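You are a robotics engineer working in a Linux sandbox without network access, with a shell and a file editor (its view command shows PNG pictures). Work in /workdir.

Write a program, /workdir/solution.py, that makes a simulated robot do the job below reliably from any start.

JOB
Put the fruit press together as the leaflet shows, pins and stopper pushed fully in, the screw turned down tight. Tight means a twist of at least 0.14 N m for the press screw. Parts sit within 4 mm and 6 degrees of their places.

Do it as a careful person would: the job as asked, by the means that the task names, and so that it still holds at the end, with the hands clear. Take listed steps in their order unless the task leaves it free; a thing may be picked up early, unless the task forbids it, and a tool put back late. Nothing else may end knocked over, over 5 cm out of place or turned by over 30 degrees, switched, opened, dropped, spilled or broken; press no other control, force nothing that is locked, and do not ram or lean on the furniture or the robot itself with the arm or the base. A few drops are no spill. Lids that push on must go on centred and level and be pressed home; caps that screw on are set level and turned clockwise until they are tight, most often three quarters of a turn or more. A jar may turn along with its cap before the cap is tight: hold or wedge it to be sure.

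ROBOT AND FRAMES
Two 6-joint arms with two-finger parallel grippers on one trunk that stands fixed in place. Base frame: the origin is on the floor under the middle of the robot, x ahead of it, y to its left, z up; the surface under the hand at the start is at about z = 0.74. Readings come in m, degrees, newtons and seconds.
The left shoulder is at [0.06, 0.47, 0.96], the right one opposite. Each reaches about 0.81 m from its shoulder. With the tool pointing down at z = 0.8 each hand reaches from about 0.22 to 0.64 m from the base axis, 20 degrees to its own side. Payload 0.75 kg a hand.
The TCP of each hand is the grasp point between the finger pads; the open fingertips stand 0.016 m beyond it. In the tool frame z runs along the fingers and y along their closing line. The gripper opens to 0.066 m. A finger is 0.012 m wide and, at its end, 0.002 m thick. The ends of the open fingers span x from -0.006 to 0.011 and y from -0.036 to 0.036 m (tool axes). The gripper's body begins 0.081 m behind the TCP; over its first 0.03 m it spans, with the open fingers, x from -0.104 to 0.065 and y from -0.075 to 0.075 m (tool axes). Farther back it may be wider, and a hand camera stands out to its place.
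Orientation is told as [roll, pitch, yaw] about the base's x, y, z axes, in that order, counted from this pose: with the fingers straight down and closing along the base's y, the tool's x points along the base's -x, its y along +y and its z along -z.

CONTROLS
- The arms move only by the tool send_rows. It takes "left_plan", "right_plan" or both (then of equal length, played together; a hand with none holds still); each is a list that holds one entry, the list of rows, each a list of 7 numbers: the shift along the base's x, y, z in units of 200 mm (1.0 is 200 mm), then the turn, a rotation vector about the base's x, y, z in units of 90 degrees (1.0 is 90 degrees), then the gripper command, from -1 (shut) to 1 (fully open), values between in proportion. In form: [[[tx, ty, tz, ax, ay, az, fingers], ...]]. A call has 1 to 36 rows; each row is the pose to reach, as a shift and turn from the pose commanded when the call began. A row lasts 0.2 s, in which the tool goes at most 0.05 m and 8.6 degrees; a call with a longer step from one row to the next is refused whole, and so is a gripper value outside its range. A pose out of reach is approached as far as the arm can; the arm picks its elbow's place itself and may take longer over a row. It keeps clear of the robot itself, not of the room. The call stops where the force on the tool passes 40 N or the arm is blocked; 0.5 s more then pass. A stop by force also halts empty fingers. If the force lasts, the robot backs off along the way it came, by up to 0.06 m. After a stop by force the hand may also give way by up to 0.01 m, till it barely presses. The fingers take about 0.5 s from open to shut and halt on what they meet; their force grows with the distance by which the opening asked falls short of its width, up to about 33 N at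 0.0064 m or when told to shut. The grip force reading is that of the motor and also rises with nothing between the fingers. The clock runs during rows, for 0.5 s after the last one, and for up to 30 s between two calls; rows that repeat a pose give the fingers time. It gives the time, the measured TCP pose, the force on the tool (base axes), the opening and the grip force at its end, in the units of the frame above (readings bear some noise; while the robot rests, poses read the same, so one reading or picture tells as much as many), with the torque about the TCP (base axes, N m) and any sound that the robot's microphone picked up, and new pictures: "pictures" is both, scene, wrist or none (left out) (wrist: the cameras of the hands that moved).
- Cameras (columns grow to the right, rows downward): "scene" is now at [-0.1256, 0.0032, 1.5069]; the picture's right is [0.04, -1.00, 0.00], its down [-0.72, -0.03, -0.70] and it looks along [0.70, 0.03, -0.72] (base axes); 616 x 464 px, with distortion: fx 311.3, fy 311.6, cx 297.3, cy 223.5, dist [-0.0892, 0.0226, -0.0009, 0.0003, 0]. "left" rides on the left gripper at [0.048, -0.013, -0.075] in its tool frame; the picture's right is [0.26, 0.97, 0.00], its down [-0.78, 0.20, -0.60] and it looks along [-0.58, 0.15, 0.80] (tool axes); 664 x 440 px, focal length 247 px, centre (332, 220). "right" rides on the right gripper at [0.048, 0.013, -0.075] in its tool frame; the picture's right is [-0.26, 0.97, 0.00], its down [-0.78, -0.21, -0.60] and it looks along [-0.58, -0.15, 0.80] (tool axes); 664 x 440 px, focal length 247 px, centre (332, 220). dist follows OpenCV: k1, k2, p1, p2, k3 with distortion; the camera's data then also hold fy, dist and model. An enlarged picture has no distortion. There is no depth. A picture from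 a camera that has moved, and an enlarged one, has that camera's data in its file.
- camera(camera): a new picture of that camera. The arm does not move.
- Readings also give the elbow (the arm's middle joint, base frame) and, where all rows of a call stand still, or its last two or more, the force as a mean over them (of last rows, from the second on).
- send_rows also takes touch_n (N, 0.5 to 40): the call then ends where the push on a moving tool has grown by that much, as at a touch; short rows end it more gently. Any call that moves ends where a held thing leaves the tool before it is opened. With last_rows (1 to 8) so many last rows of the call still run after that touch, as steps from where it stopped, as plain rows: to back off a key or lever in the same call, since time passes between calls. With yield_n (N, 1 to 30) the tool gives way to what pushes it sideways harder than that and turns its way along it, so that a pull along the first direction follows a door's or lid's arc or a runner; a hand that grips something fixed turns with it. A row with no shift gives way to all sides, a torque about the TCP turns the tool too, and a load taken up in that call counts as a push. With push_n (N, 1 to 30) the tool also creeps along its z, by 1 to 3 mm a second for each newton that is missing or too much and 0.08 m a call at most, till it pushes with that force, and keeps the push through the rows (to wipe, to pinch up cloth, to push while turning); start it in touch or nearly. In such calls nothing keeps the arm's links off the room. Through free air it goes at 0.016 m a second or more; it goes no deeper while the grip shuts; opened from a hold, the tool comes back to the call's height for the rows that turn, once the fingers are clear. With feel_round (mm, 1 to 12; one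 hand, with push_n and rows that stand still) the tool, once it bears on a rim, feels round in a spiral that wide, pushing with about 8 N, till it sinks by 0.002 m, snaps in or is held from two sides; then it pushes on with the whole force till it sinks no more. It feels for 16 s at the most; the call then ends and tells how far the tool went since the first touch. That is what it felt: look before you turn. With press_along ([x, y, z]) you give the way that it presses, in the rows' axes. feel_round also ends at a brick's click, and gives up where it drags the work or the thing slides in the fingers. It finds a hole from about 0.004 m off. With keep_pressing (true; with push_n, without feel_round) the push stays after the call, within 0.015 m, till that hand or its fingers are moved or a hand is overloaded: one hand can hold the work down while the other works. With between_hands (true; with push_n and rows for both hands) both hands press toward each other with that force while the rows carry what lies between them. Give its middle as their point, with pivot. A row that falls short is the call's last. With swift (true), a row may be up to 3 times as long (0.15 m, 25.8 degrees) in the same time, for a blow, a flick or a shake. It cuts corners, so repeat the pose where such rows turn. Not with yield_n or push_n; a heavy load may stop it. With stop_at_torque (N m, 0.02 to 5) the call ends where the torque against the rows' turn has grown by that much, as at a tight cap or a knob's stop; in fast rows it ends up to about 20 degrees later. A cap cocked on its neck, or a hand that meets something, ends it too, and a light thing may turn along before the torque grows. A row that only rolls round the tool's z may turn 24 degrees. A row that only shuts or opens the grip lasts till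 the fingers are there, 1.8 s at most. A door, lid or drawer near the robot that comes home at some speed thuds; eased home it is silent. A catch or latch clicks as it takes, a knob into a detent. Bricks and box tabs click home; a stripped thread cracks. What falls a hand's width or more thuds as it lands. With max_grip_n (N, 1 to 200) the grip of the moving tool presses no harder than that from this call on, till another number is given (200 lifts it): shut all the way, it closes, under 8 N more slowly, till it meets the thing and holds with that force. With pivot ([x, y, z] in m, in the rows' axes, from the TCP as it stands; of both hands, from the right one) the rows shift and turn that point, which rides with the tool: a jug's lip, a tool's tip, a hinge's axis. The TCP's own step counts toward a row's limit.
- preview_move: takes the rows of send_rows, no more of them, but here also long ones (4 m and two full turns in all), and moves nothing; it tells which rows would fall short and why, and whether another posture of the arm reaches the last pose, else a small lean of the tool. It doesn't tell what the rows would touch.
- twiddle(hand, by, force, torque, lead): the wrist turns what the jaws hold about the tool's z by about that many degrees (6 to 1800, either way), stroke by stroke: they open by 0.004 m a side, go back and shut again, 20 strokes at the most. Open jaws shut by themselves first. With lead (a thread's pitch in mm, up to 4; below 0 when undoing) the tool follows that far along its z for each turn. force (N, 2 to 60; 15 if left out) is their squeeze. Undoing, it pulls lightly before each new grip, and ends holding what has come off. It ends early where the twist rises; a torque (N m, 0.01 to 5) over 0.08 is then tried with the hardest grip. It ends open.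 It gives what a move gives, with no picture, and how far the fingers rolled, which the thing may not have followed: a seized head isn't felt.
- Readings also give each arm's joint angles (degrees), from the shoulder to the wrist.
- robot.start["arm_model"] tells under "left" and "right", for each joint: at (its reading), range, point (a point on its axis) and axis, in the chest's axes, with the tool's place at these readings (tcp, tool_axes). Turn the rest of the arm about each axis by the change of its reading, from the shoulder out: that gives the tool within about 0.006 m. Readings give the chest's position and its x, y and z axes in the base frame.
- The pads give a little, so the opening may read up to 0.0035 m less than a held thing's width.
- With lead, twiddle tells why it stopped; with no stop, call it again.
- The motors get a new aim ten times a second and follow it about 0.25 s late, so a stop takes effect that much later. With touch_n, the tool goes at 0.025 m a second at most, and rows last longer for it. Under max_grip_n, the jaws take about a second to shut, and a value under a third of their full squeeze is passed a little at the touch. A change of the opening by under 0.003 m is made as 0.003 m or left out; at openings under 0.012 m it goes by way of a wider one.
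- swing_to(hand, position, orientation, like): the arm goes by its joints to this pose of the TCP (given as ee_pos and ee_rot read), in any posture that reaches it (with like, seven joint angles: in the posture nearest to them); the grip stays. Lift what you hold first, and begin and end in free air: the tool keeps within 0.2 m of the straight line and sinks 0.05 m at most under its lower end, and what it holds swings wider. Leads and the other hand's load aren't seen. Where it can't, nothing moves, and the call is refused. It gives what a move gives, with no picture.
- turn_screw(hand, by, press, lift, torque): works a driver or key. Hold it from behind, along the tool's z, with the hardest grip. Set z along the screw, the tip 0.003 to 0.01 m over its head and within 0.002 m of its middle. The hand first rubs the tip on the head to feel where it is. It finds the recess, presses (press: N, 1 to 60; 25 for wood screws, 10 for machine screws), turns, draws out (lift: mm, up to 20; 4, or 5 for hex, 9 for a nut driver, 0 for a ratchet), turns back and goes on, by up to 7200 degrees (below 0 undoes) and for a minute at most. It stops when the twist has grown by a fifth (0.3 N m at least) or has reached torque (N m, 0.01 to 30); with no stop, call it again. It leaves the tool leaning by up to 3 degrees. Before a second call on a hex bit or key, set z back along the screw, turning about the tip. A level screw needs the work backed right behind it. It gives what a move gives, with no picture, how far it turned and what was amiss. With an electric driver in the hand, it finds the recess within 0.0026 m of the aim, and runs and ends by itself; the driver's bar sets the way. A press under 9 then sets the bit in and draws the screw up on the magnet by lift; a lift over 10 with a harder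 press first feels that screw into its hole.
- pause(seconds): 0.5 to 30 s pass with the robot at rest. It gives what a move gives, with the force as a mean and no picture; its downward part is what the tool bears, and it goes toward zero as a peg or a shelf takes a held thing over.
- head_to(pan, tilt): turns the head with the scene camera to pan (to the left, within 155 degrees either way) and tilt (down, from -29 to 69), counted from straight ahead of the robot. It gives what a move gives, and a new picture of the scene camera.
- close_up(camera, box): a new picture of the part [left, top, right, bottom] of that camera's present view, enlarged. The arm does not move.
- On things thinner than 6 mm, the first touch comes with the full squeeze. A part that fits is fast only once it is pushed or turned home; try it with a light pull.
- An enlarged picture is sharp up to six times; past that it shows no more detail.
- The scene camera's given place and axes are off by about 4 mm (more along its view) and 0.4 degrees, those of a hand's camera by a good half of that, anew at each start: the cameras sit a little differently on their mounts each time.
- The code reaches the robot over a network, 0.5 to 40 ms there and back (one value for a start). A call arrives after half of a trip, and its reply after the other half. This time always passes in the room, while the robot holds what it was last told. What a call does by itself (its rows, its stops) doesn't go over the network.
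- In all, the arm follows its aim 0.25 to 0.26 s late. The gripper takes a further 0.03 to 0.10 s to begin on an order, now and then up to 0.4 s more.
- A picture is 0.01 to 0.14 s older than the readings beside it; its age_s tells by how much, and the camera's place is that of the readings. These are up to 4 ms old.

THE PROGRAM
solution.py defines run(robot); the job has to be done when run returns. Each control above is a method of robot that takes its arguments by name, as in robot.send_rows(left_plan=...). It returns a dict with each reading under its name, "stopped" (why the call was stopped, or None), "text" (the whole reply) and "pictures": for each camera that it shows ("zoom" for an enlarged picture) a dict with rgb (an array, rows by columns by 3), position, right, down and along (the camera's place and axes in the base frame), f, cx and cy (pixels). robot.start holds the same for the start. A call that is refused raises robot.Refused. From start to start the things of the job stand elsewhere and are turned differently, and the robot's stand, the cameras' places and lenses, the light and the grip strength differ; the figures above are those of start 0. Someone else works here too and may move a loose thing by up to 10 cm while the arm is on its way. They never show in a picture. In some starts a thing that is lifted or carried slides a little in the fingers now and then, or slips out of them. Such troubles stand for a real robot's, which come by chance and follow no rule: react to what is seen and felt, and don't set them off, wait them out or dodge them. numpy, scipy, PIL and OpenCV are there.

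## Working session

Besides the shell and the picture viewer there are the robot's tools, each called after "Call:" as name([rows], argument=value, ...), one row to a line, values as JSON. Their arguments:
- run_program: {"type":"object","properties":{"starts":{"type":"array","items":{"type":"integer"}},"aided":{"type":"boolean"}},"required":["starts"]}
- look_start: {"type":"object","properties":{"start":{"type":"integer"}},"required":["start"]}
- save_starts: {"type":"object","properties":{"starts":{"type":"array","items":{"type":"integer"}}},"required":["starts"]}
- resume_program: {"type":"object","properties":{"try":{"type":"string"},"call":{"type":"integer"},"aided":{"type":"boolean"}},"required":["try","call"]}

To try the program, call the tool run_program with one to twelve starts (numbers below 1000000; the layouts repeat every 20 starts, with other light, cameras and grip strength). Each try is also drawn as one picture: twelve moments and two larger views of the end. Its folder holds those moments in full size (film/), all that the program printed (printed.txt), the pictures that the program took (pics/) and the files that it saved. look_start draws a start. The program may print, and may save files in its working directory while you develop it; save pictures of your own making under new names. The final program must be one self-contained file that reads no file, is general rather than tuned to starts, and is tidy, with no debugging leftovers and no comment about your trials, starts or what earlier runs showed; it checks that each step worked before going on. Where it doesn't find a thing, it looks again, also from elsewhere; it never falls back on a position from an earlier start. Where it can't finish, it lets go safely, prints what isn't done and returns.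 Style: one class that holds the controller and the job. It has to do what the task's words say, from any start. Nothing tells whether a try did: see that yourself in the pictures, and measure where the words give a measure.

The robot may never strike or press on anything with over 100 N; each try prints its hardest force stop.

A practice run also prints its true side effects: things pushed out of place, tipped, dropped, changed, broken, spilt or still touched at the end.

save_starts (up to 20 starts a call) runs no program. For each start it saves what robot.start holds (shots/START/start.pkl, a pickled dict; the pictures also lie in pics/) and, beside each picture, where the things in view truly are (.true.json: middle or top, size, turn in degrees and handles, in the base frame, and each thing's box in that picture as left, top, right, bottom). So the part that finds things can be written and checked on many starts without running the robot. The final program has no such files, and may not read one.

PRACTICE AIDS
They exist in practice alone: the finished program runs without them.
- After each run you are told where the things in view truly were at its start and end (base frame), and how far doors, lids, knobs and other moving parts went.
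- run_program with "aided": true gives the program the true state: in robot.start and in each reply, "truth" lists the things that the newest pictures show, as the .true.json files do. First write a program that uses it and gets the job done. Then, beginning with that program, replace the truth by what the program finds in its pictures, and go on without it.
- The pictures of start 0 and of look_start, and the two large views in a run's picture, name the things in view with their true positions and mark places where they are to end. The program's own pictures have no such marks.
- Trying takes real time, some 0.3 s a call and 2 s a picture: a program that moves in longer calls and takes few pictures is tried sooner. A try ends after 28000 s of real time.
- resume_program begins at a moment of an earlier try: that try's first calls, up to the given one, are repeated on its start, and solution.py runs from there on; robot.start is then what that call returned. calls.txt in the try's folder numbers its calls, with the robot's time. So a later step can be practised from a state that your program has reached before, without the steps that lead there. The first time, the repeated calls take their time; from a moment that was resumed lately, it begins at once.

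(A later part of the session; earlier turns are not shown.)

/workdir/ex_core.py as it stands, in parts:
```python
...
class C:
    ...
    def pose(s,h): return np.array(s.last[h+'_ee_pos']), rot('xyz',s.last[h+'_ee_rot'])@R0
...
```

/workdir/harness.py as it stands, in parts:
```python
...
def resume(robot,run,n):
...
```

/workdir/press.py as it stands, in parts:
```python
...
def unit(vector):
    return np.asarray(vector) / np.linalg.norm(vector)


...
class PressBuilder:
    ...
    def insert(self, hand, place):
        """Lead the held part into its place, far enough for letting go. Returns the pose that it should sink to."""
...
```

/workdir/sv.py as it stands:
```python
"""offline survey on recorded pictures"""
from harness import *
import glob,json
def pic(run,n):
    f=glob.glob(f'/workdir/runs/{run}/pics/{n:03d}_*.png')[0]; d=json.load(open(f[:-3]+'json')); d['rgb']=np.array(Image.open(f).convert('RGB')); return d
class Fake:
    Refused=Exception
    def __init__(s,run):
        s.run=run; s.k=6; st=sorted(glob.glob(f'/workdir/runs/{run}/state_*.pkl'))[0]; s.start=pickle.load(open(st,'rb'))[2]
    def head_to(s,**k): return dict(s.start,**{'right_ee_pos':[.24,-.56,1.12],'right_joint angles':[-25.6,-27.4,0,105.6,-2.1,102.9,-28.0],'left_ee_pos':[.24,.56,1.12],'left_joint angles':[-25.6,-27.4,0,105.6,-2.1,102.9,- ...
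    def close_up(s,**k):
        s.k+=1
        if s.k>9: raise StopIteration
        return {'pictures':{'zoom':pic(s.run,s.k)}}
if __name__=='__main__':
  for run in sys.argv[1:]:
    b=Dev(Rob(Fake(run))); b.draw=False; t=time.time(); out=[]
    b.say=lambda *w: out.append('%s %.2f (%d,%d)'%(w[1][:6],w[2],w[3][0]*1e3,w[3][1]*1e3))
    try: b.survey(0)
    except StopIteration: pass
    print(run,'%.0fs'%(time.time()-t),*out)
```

View /workdir/tmp/m1.png

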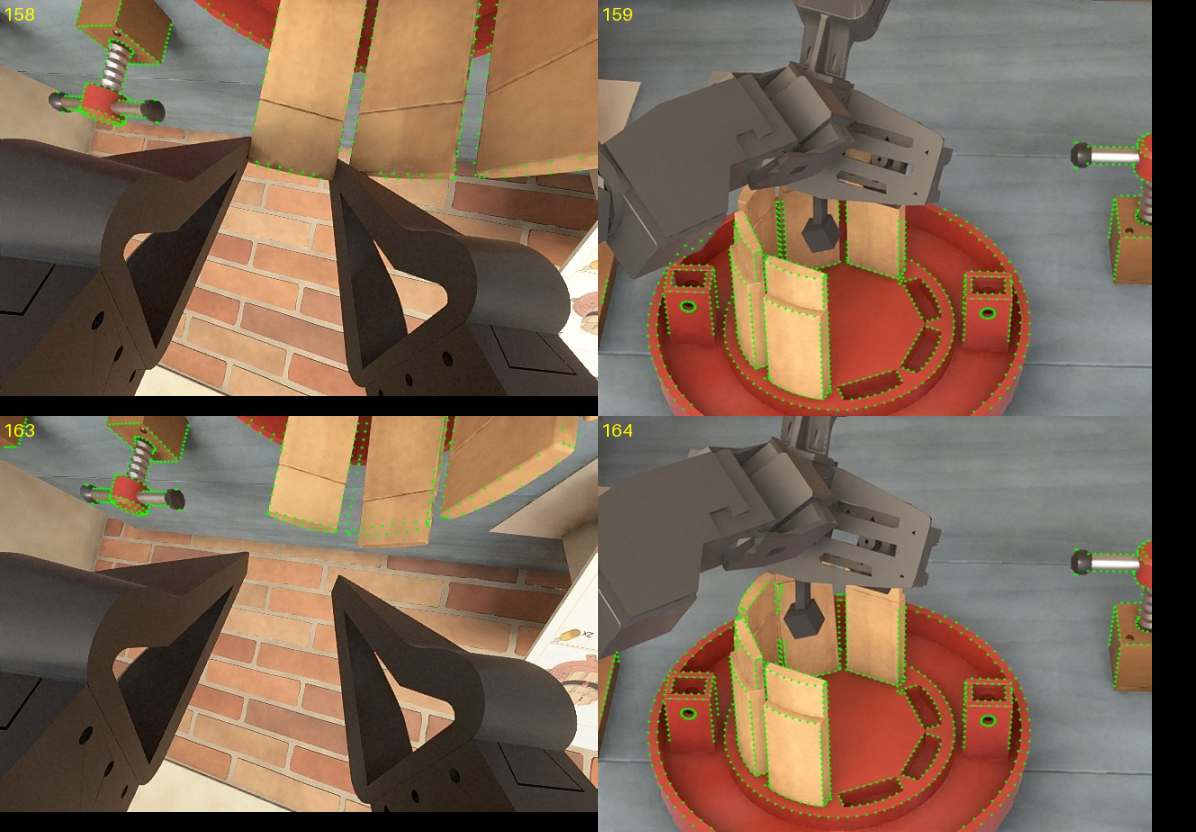

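View /workdir/tmp/m.png

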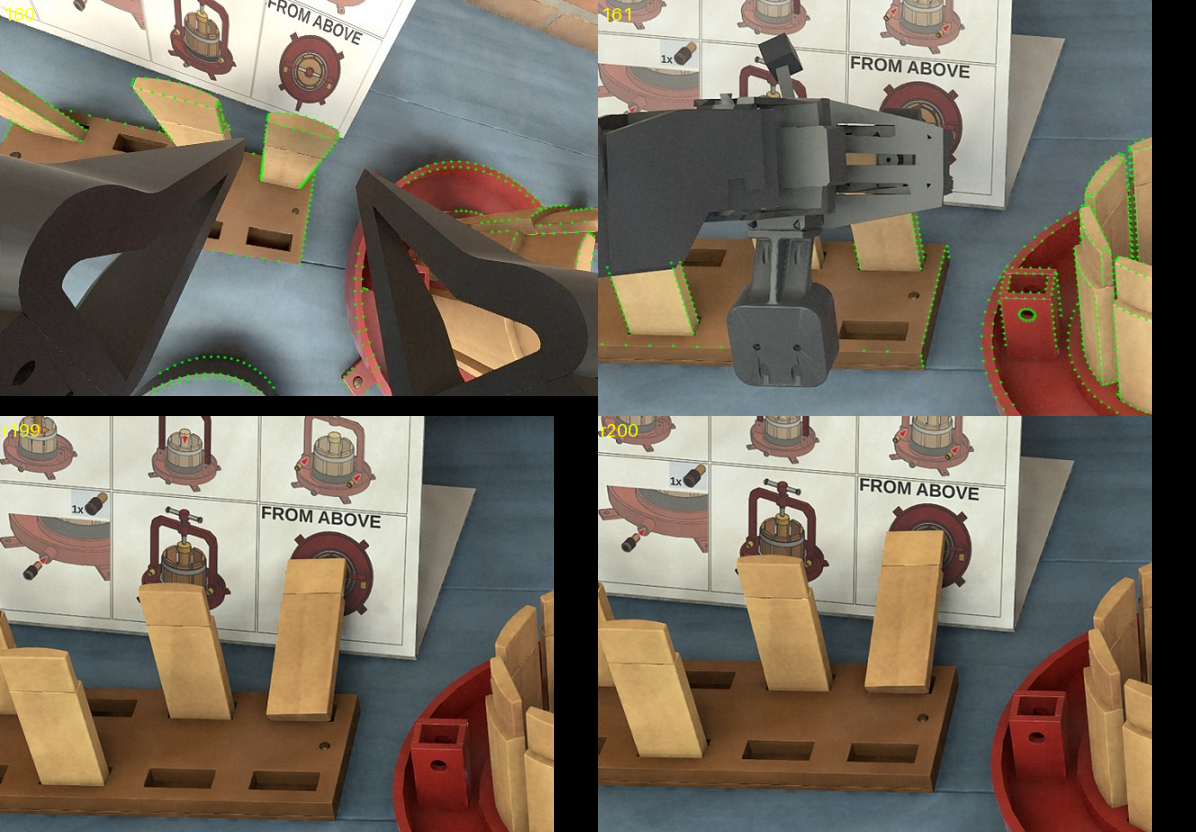

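```bash
cd /workdir; cat > tmp/lf.py <<'E'
import sys; sys.path.insert(0,'/workdir')
from sv import *
def ray(p,u,v): 
    return np.array(p['position']), unit(np.array(p['along'])+np.array(p['right'])*(u-p['cx'])/p['f']+np.array(p['down'])*(v-p['cy'])/p['f'])
p=pic('037_start30',199)
for u,v in ((415/.9,(659-416)/.9),(100/.9,(628-416)/.9),(475/.9,(490-416)/.9)):
    o,d=ray(p,u,v); print(o+d*(TABLE-o[2])/d[2])
o,d=ray(p,423/.9,0); 
for y in (.20,.21,.22,.23): print(o+d*(y-o[1])/d[1])
b=resume(type('R',(),dict(start=None,Refused=Exception))(),'037_start30',174); print(b.pose['rack'][:3,3])
E
python tmp/lf.py; grep -v "^$" runs/037_start28/printed.txt | sed -n '/>> wide hoop/,/MARK wide/p' | cut -c1-150
```

```text
[0.72 0.21 0.74]
[0.74 0.43 0.74]
[0.91 0.19 0.74]
[0.81 0.2  0.88]
[0.85 0.21 0.84]
[0.9  0.22 0.81]
[0.95 0.23 0.78]
[0.62 0.36 0.74]
246 >> wide hoop left 0.0 [71.   -3.87 31.8 ] [ 0.    0.64 -0.77] 0.0
249   sight wide hoop all 0.80 part 0.85/422 hand [ 0.3 -0.3 -0.  -0.   0.1  0.2] part [ 0.  -0.3 -0.3  0.  -0.  -0. ] w 25.9
254   sight wide hoop all 0.82 part 0.91/300 hand [ 0.5 -0.3 -0.8 -0.   0.   0.1] part [ 1.4  0.4 -2.7  0.1 -1.9 -0.5] w 3.2
254 leave 0.0 -0.01
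258   sight wide hoop all 0.69 part 0.81/207 hand [-0.  -1.  -0.7 -0.  -0.4 -0.1] part [-0.  -0.3  0.1 -0.2 -0.1  0.2] w 3.2
261   sight wide hoop all 0.69 part 0.75/171 hand [-0.3 -0.2 -0.1  0.  -0.1  0.1] part [-0.2 -0.1 -0.  -0.  -0.   0.1] w 3.2
264 settled False [-0.2  0.9 17.7  0.1  0.3  0.5]
265 pressed [-1.1  2.1  8.2  0.1  0.3  0.3]
267   sight wide hoop all 0.67 part 0.76/168 hand [ 0.1 -0.8  0.2  0.3  0.1  0. ] part [-0.  -0.5  0.1  0.3  0.1  0.1] w 3.2
267 in -10.0 [-1.1  1.6  8.3  0.4  0.4  0.4]
271 << seat wide hoop share 0.72 short 2.5 aside 2.4 lean 0.8
271 poke wide hoop 1.0 right [ 0.51  0.25 -0.82] 8.5
275   sight wide hoop all 0.58 part 0.78/212 hand [ 0.9  0.5 -0.   0.1  0.   0.1] part [ 1.2  0.1 -1.8 -0.2  0.3  0. ] w 0.0
277 poked [-0.1 -0.1  1.6  0.   0.   0.2]
281 << seat wide hoop share 0.76 short 0.5 aside 1.4 lean 0.4
== MARK wide hoop 281 t 454.5
```

```bash
cd /workdir; ls; wc -l src/*.py press.py; cat solution.py
```

```text
__pycache__
build.sh
dv.py
ed.py
ex_core.py
fs.py
g3.py
g5.py
g_base.py
geo.py
harness.py
mont.py
old
p1.py
p2.py
p3.py
p4.py
p5.py
p6.py
pics
press.py
runs
shots
sm.sh
solution.py
src
st.py
start0
sv.py
tmp
util.py
   551 src/a_geometry.py
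   248 src/b_vision.py
   100 src/c_search.py
   279 src/d_motion.py
   123 src/e_survey.py
   322 src/f_handling.py
   331 src/g_job.py
  1954 press.py
  3908 total
import sys; sys.path.insert(0,'/workdir')
from harness import *
def run(robot):
    b=fresh(robot)
    try: b.build()
    except Exception: traceback.print_exc(limit=-3); b.mark('fail')
    finish(b); print('\n'*1500)
```

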